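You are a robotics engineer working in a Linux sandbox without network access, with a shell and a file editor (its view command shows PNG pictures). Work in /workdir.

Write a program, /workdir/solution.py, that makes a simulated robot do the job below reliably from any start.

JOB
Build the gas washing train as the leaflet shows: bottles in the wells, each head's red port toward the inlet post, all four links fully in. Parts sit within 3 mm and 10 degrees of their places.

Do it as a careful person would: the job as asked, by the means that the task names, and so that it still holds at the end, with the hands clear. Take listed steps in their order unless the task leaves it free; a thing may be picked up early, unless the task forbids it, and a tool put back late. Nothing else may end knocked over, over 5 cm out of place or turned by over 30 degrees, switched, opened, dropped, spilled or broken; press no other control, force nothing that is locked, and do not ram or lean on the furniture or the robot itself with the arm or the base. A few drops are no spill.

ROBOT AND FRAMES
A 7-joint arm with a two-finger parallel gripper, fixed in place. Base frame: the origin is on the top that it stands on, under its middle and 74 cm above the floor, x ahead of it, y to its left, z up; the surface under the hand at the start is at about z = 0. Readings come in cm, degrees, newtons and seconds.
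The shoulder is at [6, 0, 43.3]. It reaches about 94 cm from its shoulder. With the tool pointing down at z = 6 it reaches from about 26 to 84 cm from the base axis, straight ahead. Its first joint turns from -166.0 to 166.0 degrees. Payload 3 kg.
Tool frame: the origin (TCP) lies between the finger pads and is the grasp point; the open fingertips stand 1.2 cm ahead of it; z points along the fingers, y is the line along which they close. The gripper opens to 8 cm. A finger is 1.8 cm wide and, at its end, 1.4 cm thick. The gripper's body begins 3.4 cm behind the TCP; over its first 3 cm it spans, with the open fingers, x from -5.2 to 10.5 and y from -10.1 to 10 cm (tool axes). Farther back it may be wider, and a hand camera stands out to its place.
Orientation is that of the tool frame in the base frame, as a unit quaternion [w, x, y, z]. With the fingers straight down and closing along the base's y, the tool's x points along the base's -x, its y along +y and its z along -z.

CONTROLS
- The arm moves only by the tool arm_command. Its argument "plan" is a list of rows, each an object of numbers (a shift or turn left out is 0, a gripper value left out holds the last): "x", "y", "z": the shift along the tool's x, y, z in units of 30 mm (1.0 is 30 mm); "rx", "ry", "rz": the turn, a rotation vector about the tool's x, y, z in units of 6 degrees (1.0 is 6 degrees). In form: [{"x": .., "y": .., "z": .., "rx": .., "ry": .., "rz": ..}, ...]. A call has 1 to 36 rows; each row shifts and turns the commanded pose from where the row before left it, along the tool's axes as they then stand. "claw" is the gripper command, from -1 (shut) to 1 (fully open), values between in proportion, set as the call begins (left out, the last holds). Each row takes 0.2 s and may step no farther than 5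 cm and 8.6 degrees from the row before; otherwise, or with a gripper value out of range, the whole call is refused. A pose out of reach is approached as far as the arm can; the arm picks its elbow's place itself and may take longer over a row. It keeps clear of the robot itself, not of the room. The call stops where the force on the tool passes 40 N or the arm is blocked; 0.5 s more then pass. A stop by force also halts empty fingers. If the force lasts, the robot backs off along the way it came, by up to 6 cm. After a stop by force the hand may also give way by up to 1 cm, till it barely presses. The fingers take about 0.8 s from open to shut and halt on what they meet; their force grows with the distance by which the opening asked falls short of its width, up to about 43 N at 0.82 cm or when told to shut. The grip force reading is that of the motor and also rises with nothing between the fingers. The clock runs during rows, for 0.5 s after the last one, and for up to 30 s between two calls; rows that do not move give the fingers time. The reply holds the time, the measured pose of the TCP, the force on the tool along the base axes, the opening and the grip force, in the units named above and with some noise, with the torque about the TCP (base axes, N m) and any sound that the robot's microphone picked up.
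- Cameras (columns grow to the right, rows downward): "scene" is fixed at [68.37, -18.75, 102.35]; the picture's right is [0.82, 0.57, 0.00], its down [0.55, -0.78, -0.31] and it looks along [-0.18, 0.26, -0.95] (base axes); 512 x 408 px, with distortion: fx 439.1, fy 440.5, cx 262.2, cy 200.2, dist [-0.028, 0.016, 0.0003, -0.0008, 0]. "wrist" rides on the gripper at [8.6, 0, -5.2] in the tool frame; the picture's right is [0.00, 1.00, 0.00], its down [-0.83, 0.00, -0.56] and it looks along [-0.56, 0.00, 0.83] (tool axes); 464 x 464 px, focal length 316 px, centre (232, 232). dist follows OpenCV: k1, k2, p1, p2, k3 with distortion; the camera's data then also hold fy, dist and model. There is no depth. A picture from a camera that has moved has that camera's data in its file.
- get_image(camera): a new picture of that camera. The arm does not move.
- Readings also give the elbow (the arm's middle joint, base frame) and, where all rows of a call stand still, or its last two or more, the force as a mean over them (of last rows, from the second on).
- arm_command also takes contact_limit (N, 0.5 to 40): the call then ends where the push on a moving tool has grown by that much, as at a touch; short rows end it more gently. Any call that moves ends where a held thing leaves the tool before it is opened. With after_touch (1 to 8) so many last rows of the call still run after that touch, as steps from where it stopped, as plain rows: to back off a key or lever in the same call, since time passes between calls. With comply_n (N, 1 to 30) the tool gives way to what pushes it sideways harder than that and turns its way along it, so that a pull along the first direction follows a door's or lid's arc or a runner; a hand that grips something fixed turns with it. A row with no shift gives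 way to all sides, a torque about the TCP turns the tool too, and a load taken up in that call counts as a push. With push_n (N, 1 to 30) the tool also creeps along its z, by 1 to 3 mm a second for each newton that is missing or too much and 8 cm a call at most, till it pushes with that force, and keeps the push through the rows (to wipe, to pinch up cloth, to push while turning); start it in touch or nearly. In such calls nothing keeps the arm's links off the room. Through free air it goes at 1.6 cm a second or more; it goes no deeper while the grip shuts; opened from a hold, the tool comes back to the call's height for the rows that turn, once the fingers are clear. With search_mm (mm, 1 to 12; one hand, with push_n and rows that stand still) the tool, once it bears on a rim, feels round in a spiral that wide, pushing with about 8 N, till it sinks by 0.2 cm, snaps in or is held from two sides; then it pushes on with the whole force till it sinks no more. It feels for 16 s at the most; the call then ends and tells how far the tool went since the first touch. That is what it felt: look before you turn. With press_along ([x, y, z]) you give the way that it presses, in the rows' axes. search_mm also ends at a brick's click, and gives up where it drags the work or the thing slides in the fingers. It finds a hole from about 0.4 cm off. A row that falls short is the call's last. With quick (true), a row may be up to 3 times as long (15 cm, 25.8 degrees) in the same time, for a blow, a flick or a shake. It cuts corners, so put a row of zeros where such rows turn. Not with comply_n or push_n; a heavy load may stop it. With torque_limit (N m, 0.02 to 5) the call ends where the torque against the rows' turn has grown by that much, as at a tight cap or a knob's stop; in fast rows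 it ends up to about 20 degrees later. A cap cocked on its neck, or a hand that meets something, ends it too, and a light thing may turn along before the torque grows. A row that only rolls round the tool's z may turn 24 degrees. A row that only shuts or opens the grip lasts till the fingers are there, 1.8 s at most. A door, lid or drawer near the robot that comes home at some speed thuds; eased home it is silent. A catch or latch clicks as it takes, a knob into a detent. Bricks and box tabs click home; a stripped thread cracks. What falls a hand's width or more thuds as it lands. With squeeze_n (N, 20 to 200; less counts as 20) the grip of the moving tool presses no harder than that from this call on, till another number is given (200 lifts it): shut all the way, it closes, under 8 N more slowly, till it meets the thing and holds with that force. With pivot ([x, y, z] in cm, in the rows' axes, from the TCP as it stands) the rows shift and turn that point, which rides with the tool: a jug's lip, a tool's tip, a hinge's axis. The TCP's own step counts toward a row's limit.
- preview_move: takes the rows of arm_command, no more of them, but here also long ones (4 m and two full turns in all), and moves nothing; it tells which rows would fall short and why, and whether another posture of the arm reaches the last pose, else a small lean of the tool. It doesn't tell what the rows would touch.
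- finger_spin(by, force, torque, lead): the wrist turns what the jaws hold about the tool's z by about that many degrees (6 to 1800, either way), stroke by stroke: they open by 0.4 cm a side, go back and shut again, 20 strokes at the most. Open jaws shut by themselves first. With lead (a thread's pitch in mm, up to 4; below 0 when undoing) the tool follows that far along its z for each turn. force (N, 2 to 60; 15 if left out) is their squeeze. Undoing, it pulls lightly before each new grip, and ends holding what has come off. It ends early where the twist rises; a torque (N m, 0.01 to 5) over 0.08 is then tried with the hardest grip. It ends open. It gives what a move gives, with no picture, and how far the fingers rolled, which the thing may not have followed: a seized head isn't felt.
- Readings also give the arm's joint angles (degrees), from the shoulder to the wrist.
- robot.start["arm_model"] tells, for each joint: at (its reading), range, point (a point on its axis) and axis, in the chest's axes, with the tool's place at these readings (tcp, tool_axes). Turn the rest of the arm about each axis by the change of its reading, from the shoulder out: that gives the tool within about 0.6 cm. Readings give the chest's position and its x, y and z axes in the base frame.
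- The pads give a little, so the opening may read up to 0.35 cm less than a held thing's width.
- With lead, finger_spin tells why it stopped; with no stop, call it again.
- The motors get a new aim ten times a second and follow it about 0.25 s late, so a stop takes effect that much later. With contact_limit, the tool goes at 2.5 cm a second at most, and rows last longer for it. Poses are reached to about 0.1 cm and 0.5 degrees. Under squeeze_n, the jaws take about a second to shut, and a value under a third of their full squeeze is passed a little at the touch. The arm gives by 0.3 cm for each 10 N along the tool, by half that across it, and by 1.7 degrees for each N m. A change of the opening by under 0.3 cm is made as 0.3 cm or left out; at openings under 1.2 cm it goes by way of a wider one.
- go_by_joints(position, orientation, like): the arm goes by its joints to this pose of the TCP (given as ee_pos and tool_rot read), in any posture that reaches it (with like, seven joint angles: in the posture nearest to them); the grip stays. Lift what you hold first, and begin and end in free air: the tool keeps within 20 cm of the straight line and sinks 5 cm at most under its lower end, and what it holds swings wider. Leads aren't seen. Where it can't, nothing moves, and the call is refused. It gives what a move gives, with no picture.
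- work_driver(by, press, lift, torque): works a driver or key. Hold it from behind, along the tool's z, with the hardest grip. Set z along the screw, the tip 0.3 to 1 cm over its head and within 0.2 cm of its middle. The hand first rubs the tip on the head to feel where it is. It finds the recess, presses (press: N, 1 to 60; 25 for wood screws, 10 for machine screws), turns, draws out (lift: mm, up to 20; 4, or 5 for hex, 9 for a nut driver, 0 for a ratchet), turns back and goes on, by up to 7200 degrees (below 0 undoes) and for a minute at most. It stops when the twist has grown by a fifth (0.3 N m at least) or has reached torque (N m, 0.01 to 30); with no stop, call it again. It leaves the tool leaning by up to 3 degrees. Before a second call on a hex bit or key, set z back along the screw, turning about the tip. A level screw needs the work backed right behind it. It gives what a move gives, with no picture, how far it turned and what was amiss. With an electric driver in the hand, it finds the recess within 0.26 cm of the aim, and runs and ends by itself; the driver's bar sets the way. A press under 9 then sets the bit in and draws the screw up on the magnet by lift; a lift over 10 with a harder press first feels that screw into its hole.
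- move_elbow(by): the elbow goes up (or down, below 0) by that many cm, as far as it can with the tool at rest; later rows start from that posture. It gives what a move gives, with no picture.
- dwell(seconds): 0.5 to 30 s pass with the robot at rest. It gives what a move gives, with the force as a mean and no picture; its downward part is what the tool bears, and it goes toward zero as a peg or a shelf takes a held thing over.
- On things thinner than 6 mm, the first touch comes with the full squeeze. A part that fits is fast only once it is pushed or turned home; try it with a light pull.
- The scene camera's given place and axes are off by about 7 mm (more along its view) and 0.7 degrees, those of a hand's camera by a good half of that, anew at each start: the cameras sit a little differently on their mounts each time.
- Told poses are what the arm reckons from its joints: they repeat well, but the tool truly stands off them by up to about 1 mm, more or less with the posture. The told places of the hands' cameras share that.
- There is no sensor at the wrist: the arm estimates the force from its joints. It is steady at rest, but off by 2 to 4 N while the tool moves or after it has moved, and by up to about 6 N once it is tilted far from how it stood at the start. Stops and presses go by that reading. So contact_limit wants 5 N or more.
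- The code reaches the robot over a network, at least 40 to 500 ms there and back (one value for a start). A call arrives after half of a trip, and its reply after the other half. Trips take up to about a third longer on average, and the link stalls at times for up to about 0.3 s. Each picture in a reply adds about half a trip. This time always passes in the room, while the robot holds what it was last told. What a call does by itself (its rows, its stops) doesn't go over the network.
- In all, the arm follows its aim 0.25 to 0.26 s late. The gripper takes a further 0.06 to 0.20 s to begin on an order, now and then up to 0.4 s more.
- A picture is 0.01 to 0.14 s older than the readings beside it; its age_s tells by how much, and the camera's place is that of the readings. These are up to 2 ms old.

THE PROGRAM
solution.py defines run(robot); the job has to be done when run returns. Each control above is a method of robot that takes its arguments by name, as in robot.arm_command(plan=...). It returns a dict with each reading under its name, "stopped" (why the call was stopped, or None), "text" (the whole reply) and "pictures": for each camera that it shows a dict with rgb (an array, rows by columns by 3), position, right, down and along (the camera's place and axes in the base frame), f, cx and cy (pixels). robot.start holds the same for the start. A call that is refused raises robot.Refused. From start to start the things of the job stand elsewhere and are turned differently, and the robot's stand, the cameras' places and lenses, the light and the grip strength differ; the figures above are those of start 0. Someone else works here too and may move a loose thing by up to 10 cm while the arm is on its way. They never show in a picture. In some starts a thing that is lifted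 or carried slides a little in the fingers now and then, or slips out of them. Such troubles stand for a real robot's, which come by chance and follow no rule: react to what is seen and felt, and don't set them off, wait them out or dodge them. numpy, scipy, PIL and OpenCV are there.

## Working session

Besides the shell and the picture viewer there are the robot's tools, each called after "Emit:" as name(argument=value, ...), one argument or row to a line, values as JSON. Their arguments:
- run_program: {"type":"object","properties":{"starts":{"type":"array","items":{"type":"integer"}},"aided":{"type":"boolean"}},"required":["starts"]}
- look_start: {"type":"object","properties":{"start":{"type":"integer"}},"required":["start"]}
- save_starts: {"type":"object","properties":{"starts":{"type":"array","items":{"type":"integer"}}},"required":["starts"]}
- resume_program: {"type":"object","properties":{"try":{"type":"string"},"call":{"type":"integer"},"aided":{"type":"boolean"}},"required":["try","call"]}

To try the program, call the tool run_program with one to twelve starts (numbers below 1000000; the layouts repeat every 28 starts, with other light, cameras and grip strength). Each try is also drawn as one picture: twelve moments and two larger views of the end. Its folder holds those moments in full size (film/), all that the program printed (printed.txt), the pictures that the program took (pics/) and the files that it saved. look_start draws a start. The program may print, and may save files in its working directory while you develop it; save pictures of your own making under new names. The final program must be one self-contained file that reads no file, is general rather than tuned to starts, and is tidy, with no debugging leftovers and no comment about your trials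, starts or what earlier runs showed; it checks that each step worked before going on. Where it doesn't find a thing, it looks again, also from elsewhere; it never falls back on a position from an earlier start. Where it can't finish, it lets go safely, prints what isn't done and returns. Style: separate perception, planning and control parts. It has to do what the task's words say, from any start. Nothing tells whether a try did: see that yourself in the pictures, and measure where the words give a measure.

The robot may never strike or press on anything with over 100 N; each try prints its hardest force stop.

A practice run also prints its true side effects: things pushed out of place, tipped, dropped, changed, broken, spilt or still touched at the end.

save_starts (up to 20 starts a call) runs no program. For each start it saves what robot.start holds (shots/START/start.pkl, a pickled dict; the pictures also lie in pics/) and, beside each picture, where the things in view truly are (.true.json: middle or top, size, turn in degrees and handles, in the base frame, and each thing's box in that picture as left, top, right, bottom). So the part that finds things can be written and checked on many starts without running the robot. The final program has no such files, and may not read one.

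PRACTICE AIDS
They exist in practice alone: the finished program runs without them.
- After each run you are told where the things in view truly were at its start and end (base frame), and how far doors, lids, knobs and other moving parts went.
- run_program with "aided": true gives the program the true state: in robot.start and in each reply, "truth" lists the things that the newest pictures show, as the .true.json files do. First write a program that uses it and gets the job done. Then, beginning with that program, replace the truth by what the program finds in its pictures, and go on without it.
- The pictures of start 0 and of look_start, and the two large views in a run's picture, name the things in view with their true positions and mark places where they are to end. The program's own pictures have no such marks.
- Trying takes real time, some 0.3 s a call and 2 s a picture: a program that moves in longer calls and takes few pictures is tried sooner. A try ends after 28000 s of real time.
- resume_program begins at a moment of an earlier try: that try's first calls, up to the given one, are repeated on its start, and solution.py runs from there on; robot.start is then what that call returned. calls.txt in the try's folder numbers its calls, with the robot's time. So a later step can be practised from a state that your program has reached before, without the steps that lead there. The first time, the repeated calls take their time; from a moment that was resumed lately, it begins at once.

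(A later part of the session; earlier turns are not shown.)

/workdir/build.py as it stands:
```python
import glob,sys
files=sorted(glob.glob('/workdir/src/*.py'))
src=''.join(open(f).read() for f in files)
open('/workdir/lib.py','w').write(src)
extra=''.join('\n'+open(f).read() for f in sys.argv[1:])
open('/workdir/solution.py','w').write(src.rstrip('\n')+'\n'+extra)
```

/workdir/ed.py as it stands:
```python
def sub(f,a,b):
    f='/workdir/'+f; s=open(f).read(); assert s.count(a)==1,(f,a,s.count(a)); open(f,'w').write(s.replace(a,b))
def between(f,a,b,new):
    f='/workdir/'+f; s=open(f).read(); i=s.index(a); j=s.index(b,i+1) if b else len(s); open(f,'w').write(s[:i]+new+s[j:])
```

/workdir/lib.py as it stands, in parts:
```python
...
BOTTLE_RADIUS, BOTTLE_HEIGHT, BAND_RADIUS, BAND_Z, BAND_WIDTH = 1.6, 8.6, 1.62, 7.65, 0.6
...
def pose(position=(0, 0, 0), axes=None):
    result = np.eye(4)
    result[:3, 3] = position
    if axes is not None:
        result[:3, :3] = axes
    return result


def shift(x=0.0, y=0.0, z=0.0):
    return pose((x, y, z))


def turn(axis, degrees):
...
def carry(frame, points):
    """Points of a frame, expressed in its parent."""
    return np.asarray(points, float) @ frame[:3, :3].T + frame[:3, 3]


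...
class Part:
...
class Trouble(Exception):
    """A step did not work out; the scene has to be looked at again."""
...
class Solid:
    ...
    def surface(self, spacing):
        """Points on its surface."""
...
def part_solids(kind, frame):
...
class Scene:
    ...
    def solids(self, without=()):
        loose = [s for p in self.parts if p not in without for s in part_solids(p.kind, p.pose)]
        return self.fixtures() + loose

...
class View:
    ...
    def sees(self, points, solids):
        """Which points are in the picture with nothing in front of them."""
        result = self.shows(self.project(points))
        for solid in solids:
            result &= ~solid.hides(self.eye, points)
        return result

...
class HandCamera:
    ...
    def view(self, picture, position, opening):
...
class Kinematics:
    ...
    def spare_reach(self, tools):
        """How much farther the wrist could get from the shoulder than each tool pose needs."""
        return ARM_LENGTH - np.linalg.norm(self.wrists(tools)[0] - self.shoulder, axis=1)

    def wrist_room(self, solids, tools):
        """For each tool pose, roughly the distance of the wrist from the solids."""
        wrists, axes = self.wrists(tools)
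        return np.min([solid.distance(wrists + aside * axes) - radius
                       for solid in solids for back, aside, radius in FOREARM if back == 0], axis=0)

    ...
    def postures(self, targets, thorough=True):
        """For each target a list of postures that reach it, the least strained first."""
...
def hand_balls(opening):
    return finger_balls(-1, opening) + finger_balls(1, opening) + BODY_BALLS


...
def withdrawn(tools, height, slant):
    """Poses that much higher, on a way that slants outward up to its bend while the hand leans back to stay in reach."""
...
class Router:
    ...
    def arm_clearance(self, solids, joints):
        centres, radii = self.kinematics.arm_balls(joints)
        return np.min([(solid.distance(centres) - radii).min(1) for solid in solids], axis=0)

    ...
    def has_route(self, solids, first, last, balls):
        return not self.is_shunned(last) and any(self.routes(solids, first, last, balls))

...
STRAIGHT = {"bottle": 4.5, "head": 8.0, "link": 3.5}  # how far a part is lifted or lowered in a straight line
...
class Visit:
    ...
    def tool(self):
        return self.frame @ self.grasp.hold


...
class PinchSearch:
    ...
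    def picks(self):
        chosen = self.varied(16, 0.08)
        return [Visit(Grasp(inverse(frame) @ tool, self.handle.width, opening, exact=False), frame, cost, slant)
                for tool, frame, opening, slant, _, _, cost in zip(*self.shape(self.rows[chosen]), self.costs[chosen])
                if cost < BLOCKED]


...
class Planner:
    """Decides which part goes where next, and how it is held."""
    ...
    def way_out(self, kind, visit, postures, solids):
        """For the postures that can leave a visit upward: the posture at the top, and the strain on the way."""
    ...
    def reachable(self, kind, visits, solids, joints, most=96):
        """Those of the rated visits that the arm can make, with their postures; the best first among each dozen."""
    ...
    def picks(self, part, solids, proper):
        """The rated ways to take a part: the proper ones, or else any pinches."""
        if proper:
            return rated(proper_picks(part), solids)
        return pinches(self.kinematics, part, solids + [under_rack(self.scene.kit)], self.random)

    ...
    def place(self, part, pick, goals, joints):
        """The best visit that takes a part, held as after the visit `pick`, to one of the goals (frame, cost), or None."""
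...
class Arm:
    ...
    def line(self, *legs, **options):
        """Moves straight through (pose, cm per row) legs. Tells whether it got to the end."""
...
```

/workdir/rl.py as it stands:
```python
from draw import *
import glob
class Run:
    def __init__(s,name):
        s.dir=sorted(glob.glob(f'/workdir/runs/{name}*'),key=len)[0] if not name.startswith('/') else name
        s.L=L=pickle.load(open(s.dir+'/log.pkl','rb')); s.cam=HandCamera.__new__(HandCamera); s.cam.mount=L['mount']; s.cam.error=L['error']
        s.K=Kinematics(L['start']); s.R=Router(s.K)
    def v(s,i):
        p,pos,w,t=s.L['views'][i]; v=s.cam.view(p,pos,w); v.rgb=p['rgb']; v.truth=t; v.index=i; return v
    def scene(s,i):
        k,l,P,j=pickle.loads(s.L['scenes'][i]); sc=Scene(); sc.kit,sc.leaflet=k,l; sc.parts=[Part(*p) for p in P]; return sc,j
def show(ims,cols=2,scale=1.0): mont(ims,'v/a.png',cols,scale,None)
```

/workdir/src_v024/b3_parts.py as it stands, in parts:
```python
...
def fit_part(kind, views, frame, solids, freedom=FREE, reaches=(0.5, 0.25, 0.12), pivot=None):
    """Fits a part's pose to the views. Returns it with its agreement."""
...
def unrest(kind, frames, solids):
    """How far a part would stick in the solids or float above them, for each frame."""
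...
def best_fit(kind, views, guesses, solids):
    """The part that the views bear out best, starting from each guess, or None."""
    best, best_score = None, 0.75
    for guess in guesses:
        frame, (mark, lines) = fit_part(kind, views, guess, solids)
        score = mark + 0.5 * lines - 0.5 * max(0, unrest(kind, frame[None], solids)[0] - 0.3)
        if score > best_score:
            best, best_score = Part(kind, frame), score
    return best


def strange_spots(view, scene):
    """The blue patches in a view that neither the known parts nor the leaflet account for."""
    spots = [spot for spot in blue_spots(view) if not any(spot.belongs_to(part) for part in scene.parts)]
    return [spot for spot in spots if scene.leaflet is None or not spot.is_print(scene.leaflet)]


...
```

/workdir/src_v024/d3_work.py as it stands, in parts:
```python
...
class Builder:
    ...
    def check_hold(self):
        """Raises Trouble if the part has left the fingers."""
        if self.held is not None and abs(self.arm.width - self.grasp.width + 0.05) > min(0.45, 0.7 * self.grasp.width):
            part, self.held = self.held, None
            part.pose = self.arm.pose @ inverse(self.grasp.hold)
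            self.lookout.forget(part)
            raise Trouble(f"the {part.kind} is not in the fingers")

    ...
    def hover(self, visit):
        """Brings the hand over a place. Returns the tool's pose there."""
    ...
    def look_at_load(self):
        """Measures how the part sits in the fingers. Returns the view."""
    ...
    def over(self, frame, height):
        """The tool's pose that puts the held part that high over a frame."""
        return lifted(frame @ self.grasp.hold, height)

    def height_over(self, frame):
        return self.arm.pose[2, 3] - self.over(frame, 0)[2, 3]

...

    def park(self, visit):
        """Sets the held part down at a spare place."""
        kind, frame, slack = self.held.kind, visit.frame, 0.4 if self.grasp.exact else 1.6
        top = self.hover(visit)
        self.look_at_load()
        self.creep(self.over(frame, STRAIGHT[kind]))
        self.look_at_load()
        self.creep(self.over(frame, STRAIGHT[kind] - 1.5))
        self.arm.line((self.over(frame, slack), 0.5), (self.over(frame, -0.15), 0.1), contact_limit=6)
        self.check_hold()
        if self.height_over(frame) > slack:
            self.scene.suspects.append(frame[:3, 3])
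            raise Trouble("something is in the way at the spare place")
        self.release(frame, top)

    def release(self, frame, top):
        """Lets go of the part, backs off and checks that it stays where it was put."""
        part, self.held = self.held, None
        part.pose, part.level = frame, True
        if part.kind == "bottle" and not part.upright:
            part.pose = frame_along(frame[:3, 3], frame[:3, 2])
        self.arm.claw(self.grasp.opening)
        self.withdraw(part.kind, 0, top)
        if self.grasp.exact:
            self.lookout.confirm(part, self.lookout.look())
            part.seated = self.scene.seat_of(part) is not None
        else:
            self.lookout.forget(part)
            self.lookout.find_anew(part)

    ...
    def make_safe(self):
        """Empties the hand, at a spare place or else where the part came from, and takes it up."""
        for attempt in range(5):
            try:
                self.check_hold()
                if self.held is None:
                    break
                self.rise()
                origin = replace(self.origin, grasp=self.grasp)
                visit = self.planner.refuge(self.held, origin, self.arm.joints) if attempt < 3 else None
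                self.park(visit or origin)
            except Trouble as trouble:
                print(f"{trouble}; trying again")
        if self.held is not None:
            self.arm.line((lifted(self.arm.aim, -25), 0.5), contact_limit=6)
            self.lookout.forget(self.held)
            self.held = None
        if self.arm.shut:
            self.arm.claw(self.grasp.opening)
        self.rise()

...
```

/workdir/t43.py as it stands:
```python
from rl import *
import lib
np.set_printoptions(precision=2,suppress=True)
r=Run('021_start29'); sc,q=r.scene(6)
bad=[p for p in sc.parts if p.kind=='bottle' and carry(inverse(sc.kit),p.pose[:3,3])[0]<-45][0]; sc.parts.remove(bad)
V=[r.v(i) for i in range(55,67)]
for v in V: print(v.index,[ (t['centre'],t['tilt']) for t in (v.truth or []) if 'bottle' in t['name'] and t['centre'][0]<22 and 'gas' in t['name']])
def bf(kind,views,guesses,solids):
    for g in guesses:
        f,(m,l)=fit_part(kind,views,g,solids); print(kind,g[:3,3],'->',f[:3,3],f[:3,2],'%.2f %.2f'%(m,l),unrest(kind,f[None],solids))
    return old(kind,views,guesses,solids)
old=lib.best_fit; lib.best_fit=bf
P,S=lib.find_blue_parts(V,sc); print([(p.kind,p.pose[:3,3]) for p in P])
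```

```bash
cd /workdir && cat > p1.py <<'E'
from ed import *
between('src/d3_work.py','    def park(self, visit):','    def release(','''    def park(self, visit, swung=False):
        """Sets the held part down at a spare place. One that has swung in the fingers touches down early."""
        kind, frame, slack = self.held.kind, visit.frame, 0.4 if self.grasp.exact else 1.6
        top = self.hover(visit)
        for height in (STRAIGHT[kind], STRAIGHT[kind] - 1.5):
            self.look_at_load()
            if not self.arm.line((self.over(frame, height), 0.5), contact_limit=8):
                break
        else:
            self.arm.line((self.over(frame, slack), 0.5), (self.over(frame, -0.15), 0.1), contact_limit=6)
        self.check_hold()
        if self.height_over(frame) > (BOTTLE_HEIGHT if swung else slack):
            self.scene.suspects.append(frame[:3, 3])
            raise Trouble("something is in the way at the spare place")
        self.release(frame, top)

''')
sub('src/d3_work.py','self.park(visit or origin)','self.park(visit or origin, swung=attempt > 0 or not self.grasp.exact)')
sub('src/b3_parts.py','''        score = mark + 0.5 * lines - 0.5 * max(0, unrest(kind, frame[None], solids)[0] - 0.3)
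''','''        body = carry(frame, part_solids(kind, np.eye(4))[0].surface(2.2))
        shown = np.any([view.sees(body, solids) for view in views], axis=0).mean()
        score = mark + 0.5 * (lines - max(0, unrest(kind, frame[None], solids)[0] - 0.3) - max(0, 0.5 - shown))
''')
E
python3 p1.py; python3 build.py; sed -i 's/range(55,67)/range(61,67)/' t43.py; python3 t43.py | tail -12;  grep -B3 -A3 "not where it should" runs/020_start37/dev.txt runs/020_start43/dev.txt | cut -c1-200 | sed 's/runs.020_//' | head -40
```

```text
61 [([17.6, 20.3, 1.6], 90)]
62 [([17.6, 20.3, 1.6], 90)]
63 [([17.6, 20.3, 1.6], 90)]
64 [([17.6, 20.3, 1.6], 90)]
65 [([17.6, 20.3, 1.6], 90)]
66 [([17.6, 20.3, 1.6], 90)]
bottle [17.92 18.39  0.  ] -> [18.06 18.35 -0.08] [-0.03  0.02  1.  ] 0.06 0.27 [0.12]
bottle [ 6.04 20.35  1.6 ] -> [ 6.37 20.74  2.09] [ 1.   -0.04 -0.09] 0.66 0.22 [0.21]
bottle [21.34 20.35  1.6 ] -> [21.56 20.38  2.04] [-0.99 -0.   -0.12] 0.29 0.56 [0.47]
[('bottle', array([ 6.37, 20.74,  2.09]))]
start37/dev.txt- 135.1 #85 MOVE 2 bottle (-26.72 -8.45 1.00 t0.0 y-36.0) SEAT (5.60 0.00 2.20 t0.0 y15.0)  w3.2 lean 0/0 cost 1.3 0.2 cpu 1
start37/dev.txt- 139.2 #88   confirm v29 bottle  [0. 0.] d [0. 0. 0.] (-26.72 -8.45 1.00 t0.0 y-36.0) ERR[-0.07 -0.05  0.04] tt0
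start37/dev.txt- 139.2 #88   forget bottle (-26.72 -8.45 1.00 t0.0 y-36.0)
start37/dev.txt: 139.2 #88 TROUBLE a bottle is not where it should be
start37/dev.txt- 145.6 #94 STOCK 33 views; missing []
start37/dev.txt- 145.6 #94     head (23.52 -12.31 11.40 t0.0 y23.7) level
start37/dev.txt- 145.6 #94     head (23.49 -6.11 11.40 t0.0 y-42.8) level
--
start37/dev.txt- 145.6 #94 MOVE 3 bottle (-26.69 -8.49 1.00 t0.0 y-45.4) SEAT (5.60 0.00 2.20 t0.0 y15.0)  w3.2 lean 0/0 cost 1.4 0.2 cpu 1
start37/dev.txt- 150.3 #97   confirm v33 bottle  [0. 0.] d [0. 0. 0.] (-26.69 -8.49 1.00 t0.0 y-45.4) ERR[-0.01 -0.06  0.04] tt0
start37/dev.txt- 150.3 #97   forget bottle (-26.69 -8.49 1.00 t0.0 y-45.4)
start37/dev.txt: 150.3 #97 TROUBLE a bottle is not where it should be
start37/dev.txt- 156.9 #103 STOCK 37 views; missing []
start37/dev.txt- 156.9 #103     head (23.52 -12.31 11.40 t0.0 y23.7) level
start37/dev.txt- 156.9 #103     head (23.49 -6.11 11.40 t0.0 y-42.8) level
--
start43/dev.txt- 203.6 #102 MOVE 3 bottle (-26.72 -8.50 1.00 t0.0 y-33.9) SEAT (-5.60 0.00 2.20 t0.0 y15.0)  w3.2 lean 0/0 cost 1.3 0.1 cpu 8
start43/dev.txt- 215.1 #105   confirm v34 bottle  [0. 0.] d [0. 0. 0.] (-26.72 -8.50 1.00 t0.0 y-33.9) ERR[-0.01 -0.22 -0.17] tt0
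start43/dev.txt- 215.1 #105   forget bottle (-26.72 -8.50 1.00 t0.0 y-33.9)
start43/dev.txt: 215.1 #105 TROUBLE a bottle is not where it should be
start43/dev.txt- 221.7 #111 STOCK 38 views; missing []
start43/dev.txt- 221.7 #111     head (23.60 -12.33 11.40 t0.0 y20.9) level
start43/dev.txt- 221.7 #111     head (23.61 -6.08 11.40 t0.0 y-38.6) level
```

```bash
cd /workdir && cat > p1.py <<'E'
from ed import *
between('src/b3_parts.py','def best_fit(','def strange_spots(','''def rated_fit(kind, views, guess, solids):
    """A part's pose, fitted from a guess, and how well the views bear it out."""
    frame, (mark, lines) = fit_part(kind, views, guess, solids)
    body = carry(frame, part_solids(kind, np.eye(4))[0].surface(2.2))
    shown = np.any([view.sees(body, solids) for view in views], axis=0).mean()
    return frame, mark + 0.5 * (lines - max(0, unrest(kind, frame[None], solids)[0] - 0.3) - max(0, 0.5 - shown))


def best_fit(kind, views, guesses, solids):
    """The part that the views bear out best, starting from each guess, or None."""
    fits = sorted((rated_fit(kind, views, guess, solids) for guess in guesses), key=lambda fit: -fit[1])
    if fits and kind == "bottle" and not Part(kind, fits[0][0]).upright:
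        reversed_bottle = fits[0][0] @ shift(z=BAND_Z) @ turn("y", 180) @ shift(z=-BAND_Z)
        fits.append(rated_fit(kind, views, reversed_bottle, solids))
    frame, score = max(fits, key=lambda fit: fit[1], default=(None, 0))
    return Part(kind, frame) if score > 0.75 else None


''')
E
python3 p1.py; python3 build.py; python3 t43.py | tail -4; cat t4.py; sed -i 's/range(61,67)/range(69,75)/' t43.py; python3 t43.py | tail -4
```

```text
bottle [17.92 18.39  0.  ] -> [18.06 18.35 -0.08] [-0.03  0.02  1.  ] 0.06 0.27 [0.12]
bottle [ 6.04 20.35  1.6 ] -> [ 6.37 20.74  2.09] [ 1.   -0.04 -0.09] 0.66 0.22 [0.21]
bottle [21.34 20.35  1.6 ] -> [21.56 20.38  2.04] [-0.99 -0.   -0.12] 0.29 0.56 [0.47]
[('bottle', array([21.83, 20.33,  1.59]))]
from t2 import *
import sys,lib
from scipy.optimize import least_squares
D=[]
for name in sys.argv[1:]:
    r=Run(name); ev=[e for e in r.L['events'] if e[0]=='held' and e[2]=='bottle'][::2]
    for e,i,kind,f0,f1 in ev:
        v=r.v(i).without_fingers(); o=part_outlines(kind,v,f0,.2,[])[0]; D.append((v,f0,o))
def res(x):
    out=[]
    for k,(v,f0,o) in enumerate(D):
        P=o.points.copy(); P[:,:2]*=x[0]/1.6; P[:,2]=np.where(P[:,2]>BAND_Z,x[1],x[2])
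        f=v.tool@shift(x[3+2*k],x[4+2*k],0)@inverse(v.tool)@f0
        out.append(((v.project(carry(f,P))-o.pixels)*o.normals).sum(1))
    return np.r_[np.concatenate(out),x[3:]/.05]
s=least_squares(res,np.r_[1.6,7.9,7.35,np.zeros(2*len(D))],loss='cauchy',f_scale=.5); print(s.x.round(3).tolist())
bottle [17.77 18.37  0.  ] -> [18.15 18.57 -0.17] [-0.04 -0.01  1.  ] 0.08 0.27 [0.22]
bottle [ 6.02 20.17  1.6 ] -> [ 6.32 20.48  2.81] [ 0.99 -0.02 -0.17] 0.53 0.34 [0.12]
bottle [21.32 20.17  1.6 ] -> [21.5  20.21  2.03] [-0.99  0.01 -0.12] 0.29 0.62 [0.57]
[('bottle', array([21.68, 20.12,  1.02]))]
```

```bash
cd /workdir && python3 build.py dev.py
```

```text
(no output)
```

Emit:
run_program(
  starts=[85,113,97,125,153,86,101,88,91,95,89,90],
)

```text
start 85: the program ran to its end; ended at 908 s after 529 calls; force stops 0; side effects: none; picture: runs/026_start85/film.png
truly, at the start (base frame, cm): gas washing bottle middle [50.0, -1.9, 5.3], turned 98.0 degrees; bottle head middle [78.0, 1.4, 6.9], turned 25.0 degrees; tube link middle [32.5, 20.9, 3.3], turned 13.0 degrees; gas washing bottle middle [18.1, 20.0, 1.6], turned -89.0 degrees; bottle head middle [78.0, 7.6, 6.9], turned -40.0 degrees; tube link middle [54.6, 5.1, 3.3], turned -148.0 degrees; gas washing bottle middle [53.7, 29.3, 2.3], turned -3.0 degrees; bottle head middle [78.0, 13.8, 6.9], turned 15.0 degrees; tube link middle [46.1, 5.9, 3.3], turned 126.0 degrees; gas washing bottle middle [27.8, 5.2, 5.3], turned 0.0 degrees; bottle head middle [78.0, 20.0, 6.9], turned -20.0 degrees; tube link middle [87.3, 14.5, 0.9], turned -11.0 degrees; bottle block middle [54.0, 13.7, 6.9], turned 0.0 degrees; gas train kit board middle [54.5, 10.7, 4.7], turned 0.0 degrees
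truly, at the end (base frame, cm): gas washing bottle middle [48.9, 13.7, 6.5], turned -12.0 degrees; bottle head middle [49.0, 13.7, 8.3], turned 0.0 degrees; tube link middle [63.0, 13.7, 13.9], turned 0.0 degrees; gas washing bottle middle [60.1, 13.7, 6.5], turned -75.0 degrees; bottle head middle [60.1, 13.7, 8.3], turned 3.0 degrees; tube link middle [57.3, 13.7, 13.9], turned 179.0 degrees; gas washing bottle middle [65.7, 13.7, 6.5], turned -122.0 degrees; bottle head middle [65.8, 13.7, 8.3], turned 0.0 degrees; tube link middle [51.8, 13.7, 13.9], turned 0.0 degrees; gas washing bottle middle [54.6, 13.7, 6.5], turned -77.0 degrees; bottle head middle [54.5, 13.7, 8.3], turned 0.0 degrees; tube link middle [46.1, 13.7, 13.9], turned -179.0 degrees; bottle block middle [54.0, 13.7, 6.9], turned 0.0 degrees; gas train kit board middle [54.5, 10.7, 4.7], turned 0.0 degrees; gas train leaflet middle [53.8, 42.9, 13.3], turned -3.0 degrees
a bottle is not where it should be; looking again
the link is not in the fingers; looking again
The gas washing train is built.

start 113: the program ran to its end; ended at 1110 s after 528 calls; force stops 0; side effects: none; picture: runs/026_start113/film.png
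truly, at the start (base frame, cm): gas washing bottle middle [50.0, -1.9, 5.3], turned 98.0 degrees; bottle head middle [78.0, 1.4, 6.9], turned 25.0 degrees; gas washing bottle middle [18.1, 20.0, 1.6], turned -89.0 degrees; bottle head middle [78.0, 7.6, 6.9], turned -40.0 degrees; tube link middle [54.6, 5.1, 3.3], turned -148.0 degrees; gas washing bottle middle [53.7, 29.3, 2.3], turned -3.0 degrees; bottle head middle [78.0, 13.8, 6.9], turned 15.0 degrees; tube link middle [46.1, 5.9, 3.3], turned 126.0 degrees; gas washing bottle middle [27.8, 5.2, 5.3], turned 0.0 degrees; bottle head middle [78.0, 20.0, 6.9], turned -20.0 degrees; tube link middle [87.3, 14.5, 0.9], turned -11.0 degrees; bottle block middle [54.0, 13.7, 6.9], turned 0.0 degrees; gas train kit board middle [54.5, 10.7, 4.7], turned 0.0 degrees; gas train leaflet middle [53.8, 42.9, 13.3], turned -3.0 degrees
truly, at the end (base frame, cm): gas washing bottle middle [48.9, 13.7, 6.5], turned -13.0 degrees; bottle head middle [48.9, 13.7, 8.3], turned 0.0 degrees; tube link middle [63.0, 13.7, 13.9], turned 1.0 degrees; gas washing bottle middle [65.7, 13.7, 6.5], turned -74.0 degrees; bottle head middle [60.1, 13.7, 8.3], turned 1.0 degrees; tube link middle [57.4, 13.7, 13.9], turned 0.0 degrees; gas washing bottle middle [60.1, 13.7, 6.5], turned 30.0 degrees; bottle head middle [65.7, 13.7, 8.3], turned 0.0 degrees; tube link middle [51.8, 13.7, 13.9], turned 0.0 degrees; gas washing bottle middle [54.5, 13.7, 6.5], turned -65.0 degrees; bottle head middle [54.5, 13.7, 8.3], turned 0.0 degrees; tube link middle [46.1, 13.7, 13.9], turned -179.0 degrees; bottle block middle [54.0, 13.7, 6.9], turned 0.0 degrees; gas train kit board middle [54.5, 10.7, 4.7], turned 0.0 degrees; gas train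 leaflet middle [53.8, 42.9, 13.3], turned -3.0 degrees
the bottle did not go in; looking again
a bottle is not where it should be; trying again
The gas washing train is built.

start 97: the program ran to its end; ended at 712 s after 381 calls; force stops 0; side effects: none; picture: runs/026_start97/film.png
truly, at the start (base frame, cm): gas washing bottle middle [32.8, 16.6, 5.3], turned -163.0 degrees; bottle head middle [78.0, -3.6, 6.9], turned 25.0 degrees; tube link middle [72.0, -0.3, 3.3], turned -139.0 degrees; gas washing bottle middle [26.7, 15.8, 5.3], turned -63.0 degrees; bottle head middle [78.0, 2.6, 6.9], turned -40.0 degrees; tube link middle [63.0, 0.5, 3.3], turned 141.0 degrees; gas washing bottle middle [48.3, 16.9, 5.3], turned 72.0 degrees; bottle head middle [78.0, 8.8, 6.9], turned 15.0 degrees; tube link middle [55.0, 1.0, 3.3], turned -82.0 degrees; gas washing bottle middle [27.8, 0.2, 5.3], turned 0.0 degrees; bottle head middle [78.0, 15.0, 6.9], turned -20.0 degrees; tube link middle [84.4, 14.6, 1.7], turned -45.0 degrees; bottle block middle [54.0, 8.7, 6.9], turned 0.0 degrees; gas train kit board middle [54.5, 5.7, 4.7], turned 0.0 degrees; gas train leaflet middle [63.4, 35.8, 13.3], turned -12.0 degrees
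truly, at the end (base frame, cm): gas washing bottle middle [60.2, 8.7, 6.5], turned -166.0 degrees; bottle head middle [48.9, 8.7, 8.3], turned 0.0 degrees; tube link middle [51.8, 8.7, 13.9], turned 0.0 degrees; gas washing bottle middle [54.6, 8.7, 6.5], turned 143.0 degrees; bottle head middle [60.1, 8.7, 8.3], turned 0.0 degrees; tube link middle [57.3, 8.7, 13.9], turned 180.0 degrees; gas washing bottle middle [65.8, 8.7, 6.5], turned 71.0 degrees; bottle head middle [65.7, 8.7, 8.3], turned 0.0 degrees; tube link middle [63.0, 8.7, 13.9], turned 0.0 degrees; gas washing bottle middle [48.9, 8.7, 6.5], turned -115.0 degrees; bottle head middle [54.6, 8.7, 8.3], turned 0.0 degrees; tube link middle [46.2, 8.8, 13.9], turned 0.0 degrees; bottle block middle [54.0, 8.7, 6.9], turned 0.0 degrees; gas train kit board middle [54.5, 5.7, 4.7], turned 0.0 degrees; gas train leaflet middle [63.4, 35.8, 13.3], turned -12.0 degrees
The gas washing train is built.

start 125: the program ran to its end; ended at 944 s after 428 calls; force stops 0; side effects: none; picture: runs/026_start125/film.png
truly, at the start (base frame, cm): gas washing bottle middle [32.8, 16.6, 5.3], turned -163.0 degrees; bottle head middle [78.0, -3.6, 6.9], turned 25.0 degrees; tube link middle [72.0, -0.4, 3.3], turned -139.0 degrees; gas washing bottle middle [26.7, 15.8, 5.3], turned -63.0 degrees; bottle head middle [78.0, 2.6, 6.9], turned -40.0 degrees; tube link middle [63.0, 0.5, 3.3], turned 141.0 degrees; gas washing bottle middle [48.3, 16.9, 5.3], turned 72.0 degrees; bottle head middle [78.0, 8.8, 6.9], turned 15.0 degrees; tube link middle [55.0, 1.0, 3.3], turned -82.0 degrees; gas washing bottle middle [27.8, 0.2, 5.3], turned 0.0 degrees; bottle head middle [78.0, 15.0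, 6.9], turned -20.0 degrees; tube link middle [84.4, 14.5, 1.7], turned -45.0 degrees; gas train leaflet middle [63.4, 35.7, 13.3], turned -12.0 degrees; bottle block middle [54.0, 8.7, 6.9], turned 0.0 degrees
truly, at the end (base frame, cm): gas washing bottle middle [60.2, 8.7, 6.5], turned 153.0 degrees; bottle head middle [49.0, 8.6, 8.3], turned 0.0 degrees; tube link middle [51.8, 8.6, 13.9], turned -179.0 degrees; gas washing bottle middle [54.6, 8.6, 6.5], turned 158.0 degrees; bottle head middle [60.2, 8.6, 8.3], turned -1.0 degrees; tube link middle [57.3, 8.6, 13.9], turned 179.0 degrees; gas washing bottle middle [65.8, 8.7, 6.5], turned 83.0 degrees; bottle head middle [65.7, 8.7, 8.3], turned 1.0 degrees; tube link middle [63.0, 8.6, 13.9], turned 2.0 degrees; gas washing bottle middle [48.9, 8.7, 6.5], turned -91.0 degrees; bottle head middle [54.6, 8.7, 8.3], turned 0.0 degrees; tube link middle [84.4, 14.5, 1.7], turned -45.0 degrees; gas train kit board middle [54.5, 5.7, 4.7], turned 0.0 degrees; bottle block middle [54.0, 8.7, 6.9], turned 0.0 degrees; gas train leaflet middle [63.4, 35.7, 13.3], turned -12.0 degrees
no way was found to go on; looking again
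no way was found to go on; looking again
no way was found to go on; looking again
no way was found to go on; looking again
no way was found to go on; looking again
no way was found to go on; looking again
no way was found to go on; looking again
no way was found to go on; looking again
no way was found to go on; looking again
no way was found to go on; looking again
Not done: link 1

start 153: the program ran to its end; ended at 1073 s after 429 calls; force stops 0; side effects: none; picture: runs/026_start153/film.png
truly, at the start (base frame, cm): gas washing bottle middle [32.8, 16.6, 5.3], turned -163.0 degrees; bottle head middle [78.0, -3.6, 6.9], turned 25.0 degrees; tube link middle [72.0, -0.4, 3.3], turned -139.0 degrees; gas washing bottle middle [26.7, 15.8, 5.3], turned -63.0 degrees; bottle head middle [78.0, 2.6, 6.9], turned -40.0 degrees; tube link middle [63.0, 0.5, 3.3], turned 141.0 degrees; gas washing bottle middle [48.3, 16.9, 5.3], turned 72.0 degrees; bottle head middle [78.0, 8.8, 6.9], turned 15.0 degrees; tube link middle [55.0, 1.0, 3.3], turned -82.0 degrees; gas washing bottle middle [27.8, 0.2, 5.3], turned 0.0 degrees; bottle head middle [78.0, 15.0, 6.9], turned -20.0 degrees; tube link middle [84.4, 14.5, 1.7], turned -45.0 degrees; gas train leaflet middle [63.4, 35.7, 13.3], turned -12.0 degrees; bottle block middle [54.0, 8.7, 6.9], turned 0.0 degrees; gas train kit board middle [54.5, 5.7, 4.7], turned 0.0 degrees
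truly, at the end (base frame, cm): gas washing bottle middle [60.2, 8.7, 6.5], turned 141.0 degrees; bottle head middle [48.9, 8.6, 8.3], turned 0.0 degrees; tube link middle [51.7, 8.6, 13.9], turned 0.0 degrees; gas washing bottle middle [54.5, 8.6, 6.5], turned 137.0 degrees; bottle head middle [60.2, 8.6, 8.3], turned 0.0 degrees; gas washing bottle middle [65.8, 8.6, 6.5], turned 101.0 degrees; bottle head middle [65.7, 8.7, 8.3], turned 0.0 degrees; bottle head middle [54.5, 8.6, 8.3], turned 1.0 degrees; tube link middle [84.4, 14.5, 1.7], turned -45.0 degrees; gas train kit board middle [54.5, 5.7, 4.7], turned 0.0 degrees; bottle block middle [54.0, 8.7, 6.9], turned 0.0 degrees; gas train leaflet middle [63.4, 35.7, 13.3], turned -12.0 degrees
no way was found to go on; looking again
no way was found to go on; looking again
no way was found to go on; looking again
no way was found to go on; looking again
no way was found to go on; looking again
no way was found to go on; looking again
no way was found to go on; looking again
no way was found to go on; looking again
no way was found to go on; looking again
no way was found to go on; looking again
Not done: link 1

start 86: the program ran to its end; ended at 1234 s after 583 calls; force stops 0; side effects: none; picture: runs/026_start86/film.png
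truly, at the start (base frame, cm): gas washing bottle middle [35.1, -3.6, 5.3], turned -139.0 degrees; bottle head middle [78.0, -3.6, 6.9], turned 25.0 degrees; tube link middle [50.1, -6.5, 3.3], turned -180.0 degrees; gas washing bottle middle [26.2, -8.2, 5.3], turned 99.0 degrees; bottle head middle [78.0, 2.6, 6.9], turned -40.0 degrees; tube link middle [61.3, 1.4, 3.3], turned -172.0 degrees; gas washing bottle middle [28.2, 17.8, 5.3], turned -156.0 degrees; bottle head middle [78.0, 8.8, 6.9], turned 15.0 degrees; tube link middle [52.1, 0.5, 3.3], turned -146.0 degrees; gas washing bottle middle [27.8, 0.2, 5.3], turned 0.0 degrees; bottle head middle [78.0, 15.0, 6.9], turned -20.0 degrees; tube link middle [85.2, -4.8, 1.7], turned -9.0 degrees; gas train leaflet middle [45.5, 37.1, 13.3], turned -10.0 degrees; bottle block middle [54.0, 8.7, 6.9], turned 0.0 degrees; gas train kit board middle [54.5, 5.7, 4.7], turned 0.0 degrees
truly, at the end (base frame, cm): gas washing bottle middle [65.7, 8.7, 6.5], turned -153.0 degrees; bottle head middle [49.0, 8.7, 8.3], turned -1.0 degrees; tube link middle [57.4, 8.7, 13.9], turned 180.0 degrees; gas washing bottle middle [48.9, 8.7, 6.5], turned 18.0 degrees; bottle head middle [60.2, 8.7, 8.3], turned 0.0 degrees; tube link middle [51.9, 8.7, 13.9], turned -1.0 degrees; gas washing bottle middle [60.1, 8.7, 6.5], turned 34.0 degrees; bottle head middle [65.7, 8.6, 8.3], turned 0.0 degrees; tube link middle [62.9, 8.7, 13.9], turned 180.0 degrees; gas washing bottle middle [54.5, 8.7, 6.5], turned -62.0 degrees; bottle head middle [54.6, 8.7, 8.3], turned 0.0 degrees; tube link middle [46.2, 8.7, 13.9], turned 0.0 degrees; bottle block middle [54.0, 8.7, 6.9], turned 0.0 degrees; gas train kit board middle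 [54.5, 5.7, 4.7], turned 0.0 degrees; gas train leaflet middle [45.5, 37.1, 13.3], turned -10.0 degrees
the link is not in the fingers; looking again
the bottle is not in the fingers; looking again
the link is not in the fingers; looking again
the link is not in the fingers; looking again
The gas washing train is built.

start 101: the program ran to its end; ended at 920 s after 491 calls; force stops 0; side effects: none; picture: runs/026_start101/film.png
truly, at the start (base frame, cm): gas washing bottle middle [61.5, -2.8, 5.3], turned -2.0 degrees; bottle head middle [83.0, 1.4, 6.9], turned 25.0 degrees; tube link middle [43.1, -2.4, 1.7], turned -131.0 degrees; gas washing bottle middle [54.1, 24.8, 5.3], turned -132.0 degrees; bottle head middle [83.0, 7.6, 6.9], turned -40.0 degrees; tube link middle [54.0, 7.0, 3.3], turned -5.0 degrees; gas washing bottle middle [24.0, 18.6, 1.6], turned -91.0 degrees; bottle head middle [83.0, 13.8, 6.9], turned 15.0 degrees; tube link middle [61.7, 5.6, 3.3], turned -27.0 degrees; gas washing bottle middle [32.8, 5.2, 5.3], turned 0.0 degrees; bottle head middle [83.0, 20.0, 6.9], turned -20.0 degrees; tube link middle [88.6, -9.2, 0.7], turned 101.0 degrees; bottle block middle [59.0, 13.7, 6.9], turned 0.0 degrees; gas train kit board middle [59.5, 10.7, 4.7], turned 0.0 degrees
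truly, at the end (base frame, cm): gas washing bottle middle [53.9, 13.7, 6.5], turned 10.0 degrees; bottle head middle [53.9, 13.7, 8.3], turned 0.0 degrees; tube link middle [56.8, 13.7, 13.9], turned 0.0 degrees; gas washing bottle middle [70.7, 13.7, 6.5], turned -172.0 degrees; bottle head middle [65.2, 13.6, 8.3], turned 2.0 degrees; tube link middle [62.5, 13.6, 13.9], turned -1.0 degrees; gas washing bottle middle [65.1, 13.6, 6.5], turned -177.0 degrees; bottle head middle [70.8, 13.7, 8.3], turned 2.0 degrees; tube link middle [68.0, 13.7, 13.9], turned 0.0 degrees; gas washing bottle middle [59.6, 13.7, 6.5], turned -125.0 degrees; bottle head middle [59.6, 13.7, 8.3], turned 1.0 degrees; tube link middle [51.1, 13.6, 13.9], turned 180.0 degrees; bottle block middle [59.0, 13.7, 6.9], turned 0.0 degrees; gas train kit board middle [59.5, 10.7, 4.7], turned 0.0 degrees; gas train leaflet middle [58.0, 42.3, 13.3], turned -6.0 degrees
something unknown is in the way; looking again
The gas washing train is built.

start 88: the program ran to its end; ended at 470 s after 313 calls; force stops 0; side effects: none; picture: runs/026_start88/film.png
truly, at the start (base frame, cm): gas washing bottle middle [35.2, 12.5, 5.3], turned 106.0 degrees; bottle head middle [83.0, -3.6, 6.9], turned 25.0 degrees; tube link middle [43.3, -5.5, 3.3], turned -135.0 degrees; gas washing bottle middle [40.7, 19.6, 5.3], turned -70.0 degrees; bottle head middle [83.0, 2.6, 6.9], turned -40.0 degrees; tube link middle [59.4, 1.4, 3.3], turned -154.0 degrees; gas washing bottle middle [41.0, 12.9, 5.3], turned 107.0 degrees; bottle head middle [83.0, 8.8, 6.9], turned 15.0 degrees; tube link middle [66.9, -0.4, 3.3], turned -126.0 degrees; gas washing bottle middle [32.8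, 0.2, 5.3], turned 0.0 degrees; bottle head middle [83.0, 15.0, 6.9], turned -20.0 degrees; tube link middle [67.8, 19.2, 3.3], turned -157.0 degrees; gas train leaflet middle [61.9, 38.3, 13.3], turned -4.0 degrees; bottle block middle [59.0, 8.7, 6.9], turned 0.0 degrees
truly, at the end (base frame, cm): gas washing bottle middle [59.5, 8.6, 6.5], turned 139.0 degrees; bottle head middle [53.8, 8.6, 8.3], turned -1.0 degrees; tube link middle [51.0, 8.6, 13.9], turned 179.0 degrees; gas washing bottle middle [53.9, 8.6, 6.5], turned -119.0 degrees; bottle head middle [65.1, 8.6, 8.3], turned 0.0 degrees; tube link middle [68.0, 8.6, 13.9], turned 1.0 degrees; gas washing bottle middle [65.2, 8.6, 6.5], turned 139.0 degrees; bottle head middle [70.7, 8.6, 8.3], turned -2.0 degrees; tube link middle [62.4, 8.6, 13.9], turned 0.0 degrees; gas washing bottle middle [70.8, 8.7, 6.5], turned -99.0 degrees; bottle head middle [59.5, 8.6, 8.3], turned 0.0 degrees; tube link middle [56.7, 8.6, 13.9], turned 0.0 degrees; bottle block middle [59.0, 8.7, 6.9], turned 0.0 degrees; gas train kit board middle [59.5, 5.7, 4.7], turned 0.0 degrees; gas train leaflet middle [61.9, 38.3, 13.3], turned -4.0 degrees
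The gas washing train is built.

start 91: the program ran to its end; ended at 944 s after 466 calls; force stops 0; side effects: none; picture: runs/026_start91/film.png
truly, at the start (base frame, cm): gas washing bottle middle [40.9, -6.9, 5.3], turned 149.0 degrees; bottle head middle [59.7, -57.7, 6.9], turned -20.0 degrees; tube link middle [35.2, -9.9, 3.3], turned -70.0 degrees; gas washing bottle middle [26.2, -28.1, 5.3], turned 159.0 degrees; bottle head middle [64.1, -53.3, 6.9], turned -85.0 degrees; tube link middle [43.1, -36.2, 3.3], turned -87.0 degrees; gas washing bottle middle [15.5, -17.0, 1.6], turned 44.0 degrees; bottle head middle [68.4, -48.9, 6.9], turned -30.0 degrees; tube link middle [49.5, -47.8, 3.3], turned -152.0 degrees; gas washing bottle middle [26.9, -19.5, 5.3], turned -45.0 degrees; bottle head middle [72.8, -44.5, 6.9], turned -65.0 degrees; tube link middle [30.1, -37.6, 1.1], turned 144.0 degrees; bottle block middle [51.4, -32.0, 6.9], turned -45.0 degrees; gas train leaflet middle [70.0, -11.1, 13.3], turned -48.0 degrees; gas train kit board middle [49.6, -34.5, 4.7], turned -45.0 degrees
truly, at the end (base frame, cm): gas washing bottle middle [55.8, -36.4, 6.5], turned 153.0 degrees; bottle head middle [47.7, -28.5, 8.3], turned -44.0 degrees; tube link middle [57.8, -38.4, 13.9], turned -45.0 degrees; gas washing bottle middle [59.7, -40.3, 6.5], turned -129.0 degrees; bottle head middle [55.7, -36.4, 8.3], turned -43.0 degrees; tube link middle [53.8, -34.5, 13.9], turned -46.0 degrees; gas washing bottle middle [47.8, -28.5, 6.5], turned -151.0 degrees; bottle head middle [59.8, -40.3, 8.3], turned -40.0 degrees; tube link middle [49.8, -30.4, 13.9], turned 136.0 degrees; gas washing bottle middle [51.8, -32.4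, 6.5], turned -79.0 degrees; bottle head middle [51.8, -32.5, 8.3], turned -45.0 degrees; tube link middle [45.8, -26.5, 13.9], turned -46.0 degrees; bottle block middle [51.4, -32.0, 6.9], turned -45.0 degrees; gas train kit board middle [49.6, -34.5, 4.7], turned -45.0 degrees; gas train leaflet middle [70.0, -11.1, 13.3], turned -48.0 degrees
the bottle is not in the fingers; looking again
a bottle is not where it should be; looking again
the hand met something on its way to the bottle; looking again
The gas washing train is built.

start 95: the program ran to its end; ended at 763 s after 420 calls; force stops 0; side effects: none; picture: runs/026_start95/film.png
truly, at the start (base frame, cm): gas washing bottle middle [21.6, 48.9, 2.4], turned 155.0 degrees; bottle head middle [64.8, 52.6, 6.9], turned 70.0 degrees; tube link middle [34.2, 20.0, 3.3], turned -30.0 degrees; gas washing bottle middle [37.0, 32.7, 5.3], turned 18.0 degrees; bottle head middle [60.4, 57.0, 6.9], turned 5.0 degrees; tube link middle [45.8, 33.3, 3.3], turned 45.0 degrees; gas washing bottle middle [28.6, 55.6, 3.0], turned 62.0 degrees; bottle head middle [56.0, 61.4, 6.9], turned 60.0 degrees; tube link middle [51.1, 46.4, 3.3], turned -36.0 degrees; gas washing bottle middle [26.6, 19.8, 5.3], turned 45.0 degrees; bottle head middle [51.6, 65.8, 6.9], turned 25.0 degrees; tube link middle [50.0, 30.2, 1.7], turned -130.0 degrees; bottle block middle [39.1, 44.3, 6.9], turned 45.0 degrees; gas train kit board middle [41.6, 42.6, 4.7], turned 45.0 degrees
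truly, at the end (base frame, cm): gas washing bottle middle [43.4, 48.7, 6.5], turned -142.0 degrees; bottle head middle [35.5, 40.7, 8.3], turned 44.0 degrees; tube link middle [37.6, 42.7, 13.9], turned 45.0 degrees; gas washing bottle middle [47.4, 52.7, 6.5], turned 2.0 degrees; bottle head middle [43.4, 48.7, 8.3], turned 44.0 degrees; tube link middle [41.5, 46.8, 13.9], turned 48.0 degrees; gas washing bottle middle [39.5, 44.7, 6.5], turned 107.0 degrees; bottle head middle [47.4, 52.7, 8.3], turned 44.0 degrees; tube link middle [45.4, 50.8, 13.9], turned 46.0 degrees; gas washing bottle middle [35.5, 40.8, 6.5], turned -59.0 degrees; bottle head middle [39.6, 44.7, 8.3], turned 44.0 degrees; tube link middle [33.5, 38.8, 13.9], turned -135.0 degrees; bottle block middle [39.1, 44.3, 6.9], turned 45.0 degrees; gas train kit board middle [41.6, 42.6, 4.7], turned 45.0 degrees; gas train leaflet middle [21.1, 65.9, 13.3], turned 39.0 degrees
The gas washing train is built.

start 89: the program ran to its end; ended at 1037 s after 401 calls; force stops 0; side effects: none; picture: runs/026_start89/film.png
truly, at the start (base frame, cm): gas washing bottle middle [44.6, 21.5, 5.3], turned 147.0 degrees; bottle head middle [83.0, 1.4, 6.9], turned 25.0 degrees; tube link middle [58.0, -3.6, 3.3], turned -172.0 degrees; gas washing bottle middle [23.3, -5.9, 1.6], turned 91.0 degrees; bottle head middle [83.0, 7.6, 6.9], turned -40.0 degrees; tube link middle [58.1, 4.4, 3.3], turned -118.0 degrees; gas washing bottle middle [39.4, 9.6, 5.3], turned 64.0 degrees; bottle head middle [83.0, 13.8, 6.9], turned 15.0 degrees; tube link middle [50.3, 5.8, 3.3], turned 9.0 degrees; gas washing bottle middle [32.8, 5.2, 5.3], turned 0.0 degrees; bottle head middle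 [83.0, 20.0, 6.9], turned -20.0 degrees; tube link middle [63.9, 23.6, 1.7], turned 43.0 degrees; gas train leaflet middle [61.4, 42.5, 13.3], turned -13.0 degrees; bottle block middle [59.0, 13.7, 6.9], turned 0.0 degrees; gas train kit board middle [59.5, 10.7, 4.7], turned 0.0 degrees
truly, at the end (base frame, cm): gas washing bottle middle [59.6, 13.7, 6.5], turned 159.0 degrees; bottle head middle [53.9, 13.7, 8.3], turned 0.0 degrees; tube link middle [62.3, 13.7, 13.9], turned -179.0 degrees; gas washing bottle middle [65.1, 13.7, 6.5], turned 37.0 degrees; bottle head middle [65.2, 13.7, 8.3], turned 0.0 degrees; tube link middle [67.9, 13.7, 13.9], turned 180.0 degrees; gas washing bottle middle [53.9, 13.6, 6.5], turned 59.0 degrees; bottle head middle [70.8, 13.7, 8.3], turned 0.0 degrees; tube link middle [56.8, 13.7, 13.9], turned 0.0 degrees; gas washing bottle middle [70.8, 13.7, 6.5], turned -84.0 degrees; bottle head middle [59.5, 13.7, 8.3], turned 1.0 degrees; tube link middle [51.2, 13.7, 13.9], turned -1.0 degrees; bottle block middle [59.0, 13.7, 6.9], turned 0.0 degrees; gas train kit board middle [59.5, 10.7, 4.7], turned 0.0 degrees; gas train leaflet middle [61.4, 42.5, 13.3], turned -13.0 degrees
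The gas washing train is built.

start 90: the program ran to its end; ended at 666 s after 398 calls; force stops 0; side effects: none; picture: runs/026_start90/film.png
truly, at the start (base frame, cm): gas washing bottle middle [45.1, 25.7, 1.6], turned -178.0 degrees; bottle head middle [83.0, -3.6, 6.9], turned 25.0 degrees; tube link middle [39.8, 1.0, 3.3], turned 152.0 degrees; gas washing bottle middle [32.9, 15.5, 5.3], turned -154.0 degrees; bottle head middle [83.0, 2.6, 6.9], turned -40.0 degrees; tube link middle [52.2, -0.5, 3.3], turned 3.0 degrees; gas washing bottle middle [60.6, 17.1, 5.3], turned 94.0 degrees; bottle head middle [83.0, 8.8, 6.9], turned 15.0 degrees; tube link middle [61.5, 1.9, 3.3], turned -152.0 degrees; gas washing bottle middle [32.8, 0.2, 5.3], turned 0.0 degrees; bottle head middle [83.0, 15.0, 6.9], turned -20.0 degrees; tube link middle [45.0, 1.3, 3.3], turned -114.0 degrees; bottle block middle [59.0, 8.7, 6.9], turned 0.0 degrees; gas train kit board middle [59.5, 5.7, 4.7], turned 0.0 degrees
truly, at the end (base frame, cm): gas washing bottle middle [65.1, 8.7, 6.5], turned -58.0 degrees; bottle head middle [53.9, 8.6, 8.3], turned 1.0 degrees; tube link middle [62.4, 8.7, 13.9], turned 1.0 degrees; gas washing bottle middle [53.9, 8.6, 6.5], turned -161.0 degrees; bottle head middle [65.2, 8.7, 8.3], turned 2.0 degrees; tube link middle [51.2, 8.6, 13.9], turned -1.0 degrees; gas washing bottle middle [59.5, 8.7, 6.5], turned 121.0 degrees; bottle head middle [70.8, 8.7, 8.3], turned 0.0 degrees; tube link middle [56.7, 8.6, 13.9], turned -180.0 degrees; gas washing bottle middle [70.7, 8.7, 6.5], turned -109.0 degrees; bottle head middle [59.6, 8.6, 8.3], turned 0.0 degrees; tube link middle [67.9, 8.8, 13.9],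 turned -180.0 degrees; bottle block middle [59.0, 8.7, 6.9], turned 0.0 degrees; gas train kit board middle [59.5, 5.7, 4.7], turned 0.0 degrees; gas train leaflet middle [71.0, 34.1, 13.3], turned -3.0 degrees
the bottle is not in the fingers; looking again
the head is not in the fingers; looking again
The gas washing train is built.
```

```bash
cd /workdir; for s in 97 125 153; do grep -E "link \(3[0-9]" runs/026_start$s/dev.txt | grep -v forget | cut -c1-140 | head -5; done; cat > t44.py <<'E'
from rl import *
import sys,time
np.set_printoptions(precision=2,suppress=True)
r=Run(sys.argv[1]); sc,q=r.scene(int(sys.argv[2])); K,R=r.K,r.R; p=[p for p in sc.parts if not p.seated][0]
sol=sc.solids(without=[p]); print(sc.kit[:3,3],p.pose[:3,3],K.shoulder)
for seed in range(2):
    P=Planner(R,sc); P.random=np.random.default_rng(seed); V=P.picks(p,sol,False); print(len(V))
    for v in V[:3]:
        po=K.postures([v.tool])[0]
        print(' c%.1f'%v.cost,'spare',K.spare_reach(np.array([withdrawn(v.tool,r,v.slant) for r in (0,1,2,3.5)])),'wr',K.wrist_room(sol,v.tool[None]),'post',len(po),[(x.round(),R.arm_clearance(sol,x),len(P.way_out('link',v,[x],sol))) for x in po])
    W=list(itertools.islice(P.reachable(p.kind,V,sol,q),2))
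    for v in W: print('  route',R.has_route(sol,q,v.joints,hand_balls(v.grasp.opening)))
E
export OMP_NUM_THREADS=1; (python3 t44.py 026_start125 14 > o1.txt 2>&1 & python3 t44.py 026_start153 14 > o2.txt 2>&1; wait); cat o1.txt o2.txt
```

```text
  57.1 #36     link (31.48 7.51 1.64 t90.0 y134.5) level
 540.2 #281     link (31.48 7.51 1.64 t90.0 y134.5) level
 570.9 #302 MOVE 12 link (31.48 7.51 1.64 t90.0 y134.5) PARK (-21.50 -12.20 2.26 t90.1 y-180.0) PINCH w0.6 lean 24/24 cost 11.0 5.2 cpu 14
  61.4 #36     link (31.48 7.48 1.64 t90.0 y134.8) level
 203.9 #85     link (31.48 7.48 1.64 t90.0 y134.8) level
 564.9 #315     link (31.48 7.48 1.64 t90.0 y135.1) level
 605.0 #329     link (31.46 7.48 1.64 t90.0 y135.2) level
 645.6 #343     link (31.45 7.51 1.64 t90.0 y135.3) level
  63.6 #36     link (31.49 7.50 1.64 t90.0 y135.1) level
 596.5 #283     link (31.49 7.50 1.64 t90.0 y135.1) level
 673.2 #318     link (31.48 7.50 1.64 t90.0 y135.2) level
 719.4 #332     link (31.48 7.50 1.64 t90.0 y135.1) level
 766.3 #346     link (31.49 7.50 1.64 t90.0 y134.8) level
[54.51  8.66  0.03] [85.98 16.15  1.67] [ 6.01  0.01 43.29]
2
 c10.4 spare [1.25 0.95 0.56 1.09] wr [0.86] post 1 [(array([  12.,   86.,   -3.,   47.,   -5.,   24., -164.]), array([0.69]), 1)]
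 c11.0 spare [0.95 0.66 0.27 0.8 ] wr [1.11] post 1 [(array([  10.,   87.,   -1.,   44.,   -1.,   27., -177.]), array([0.98]), 1)]
  route True
  route True
3
 c10.4 spare [1.28 0.95 0.51 1.04] wr [0.94] post 1 [(array([  12.,   86.,   -3.,   47.,   -5.,   24., -164.]), array([0.77]), 1)]
 c11.1 spare [0.75 0.59 0.37 0.88] wr [1.19] post 1 [(array([  11.,   88.,   -1.,   41.,   -1.,   28., -178.]), array([1.06]), 1)]
 c13.2 spare [1.08 0.74 0.28 0.81] wr [0.94] post 1 [(array([  10.,   86.,   -1.,   45.,   -1.,   25., -177.]), array([0.81]), 1)]
  route True
  route True
[54.46  8.65  0.03] [85.94 16.16  1.67] [ 6.02 -0.01 43.29]
2
 c10.3 spare [1.24 0.92 0.5  1.03] wr [0.97] post 1 [(array([  12.,   86.,   -3.,   47.,   -4.,   25., -164.]), array([0.79]), 1)]
 c10.9 spare [0.88 0.63 0.29 0.81] wr [1.21] post 1 [(array([  10.,   87.,   -0.,   43.,   -0.,   28., -178.]), array([1.08]), 1)]
  route True
  route True
2
 c10.3 spare [1.16 0.85 0.45 0.98] wr [0.88] post 1 [(array([  12.,   86.,   -3.,   46.,   -4.,   25., -164.]), array([0.71]), 1)]
 c11.8 spare [0.9  0.65 0.31 0.83] wr [1.22] post 1 [(array([  10.,   87.,   -0.,   43.,   -0.,   27., -178.]), array([1.09]), 1)]
  route True
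  route True
```

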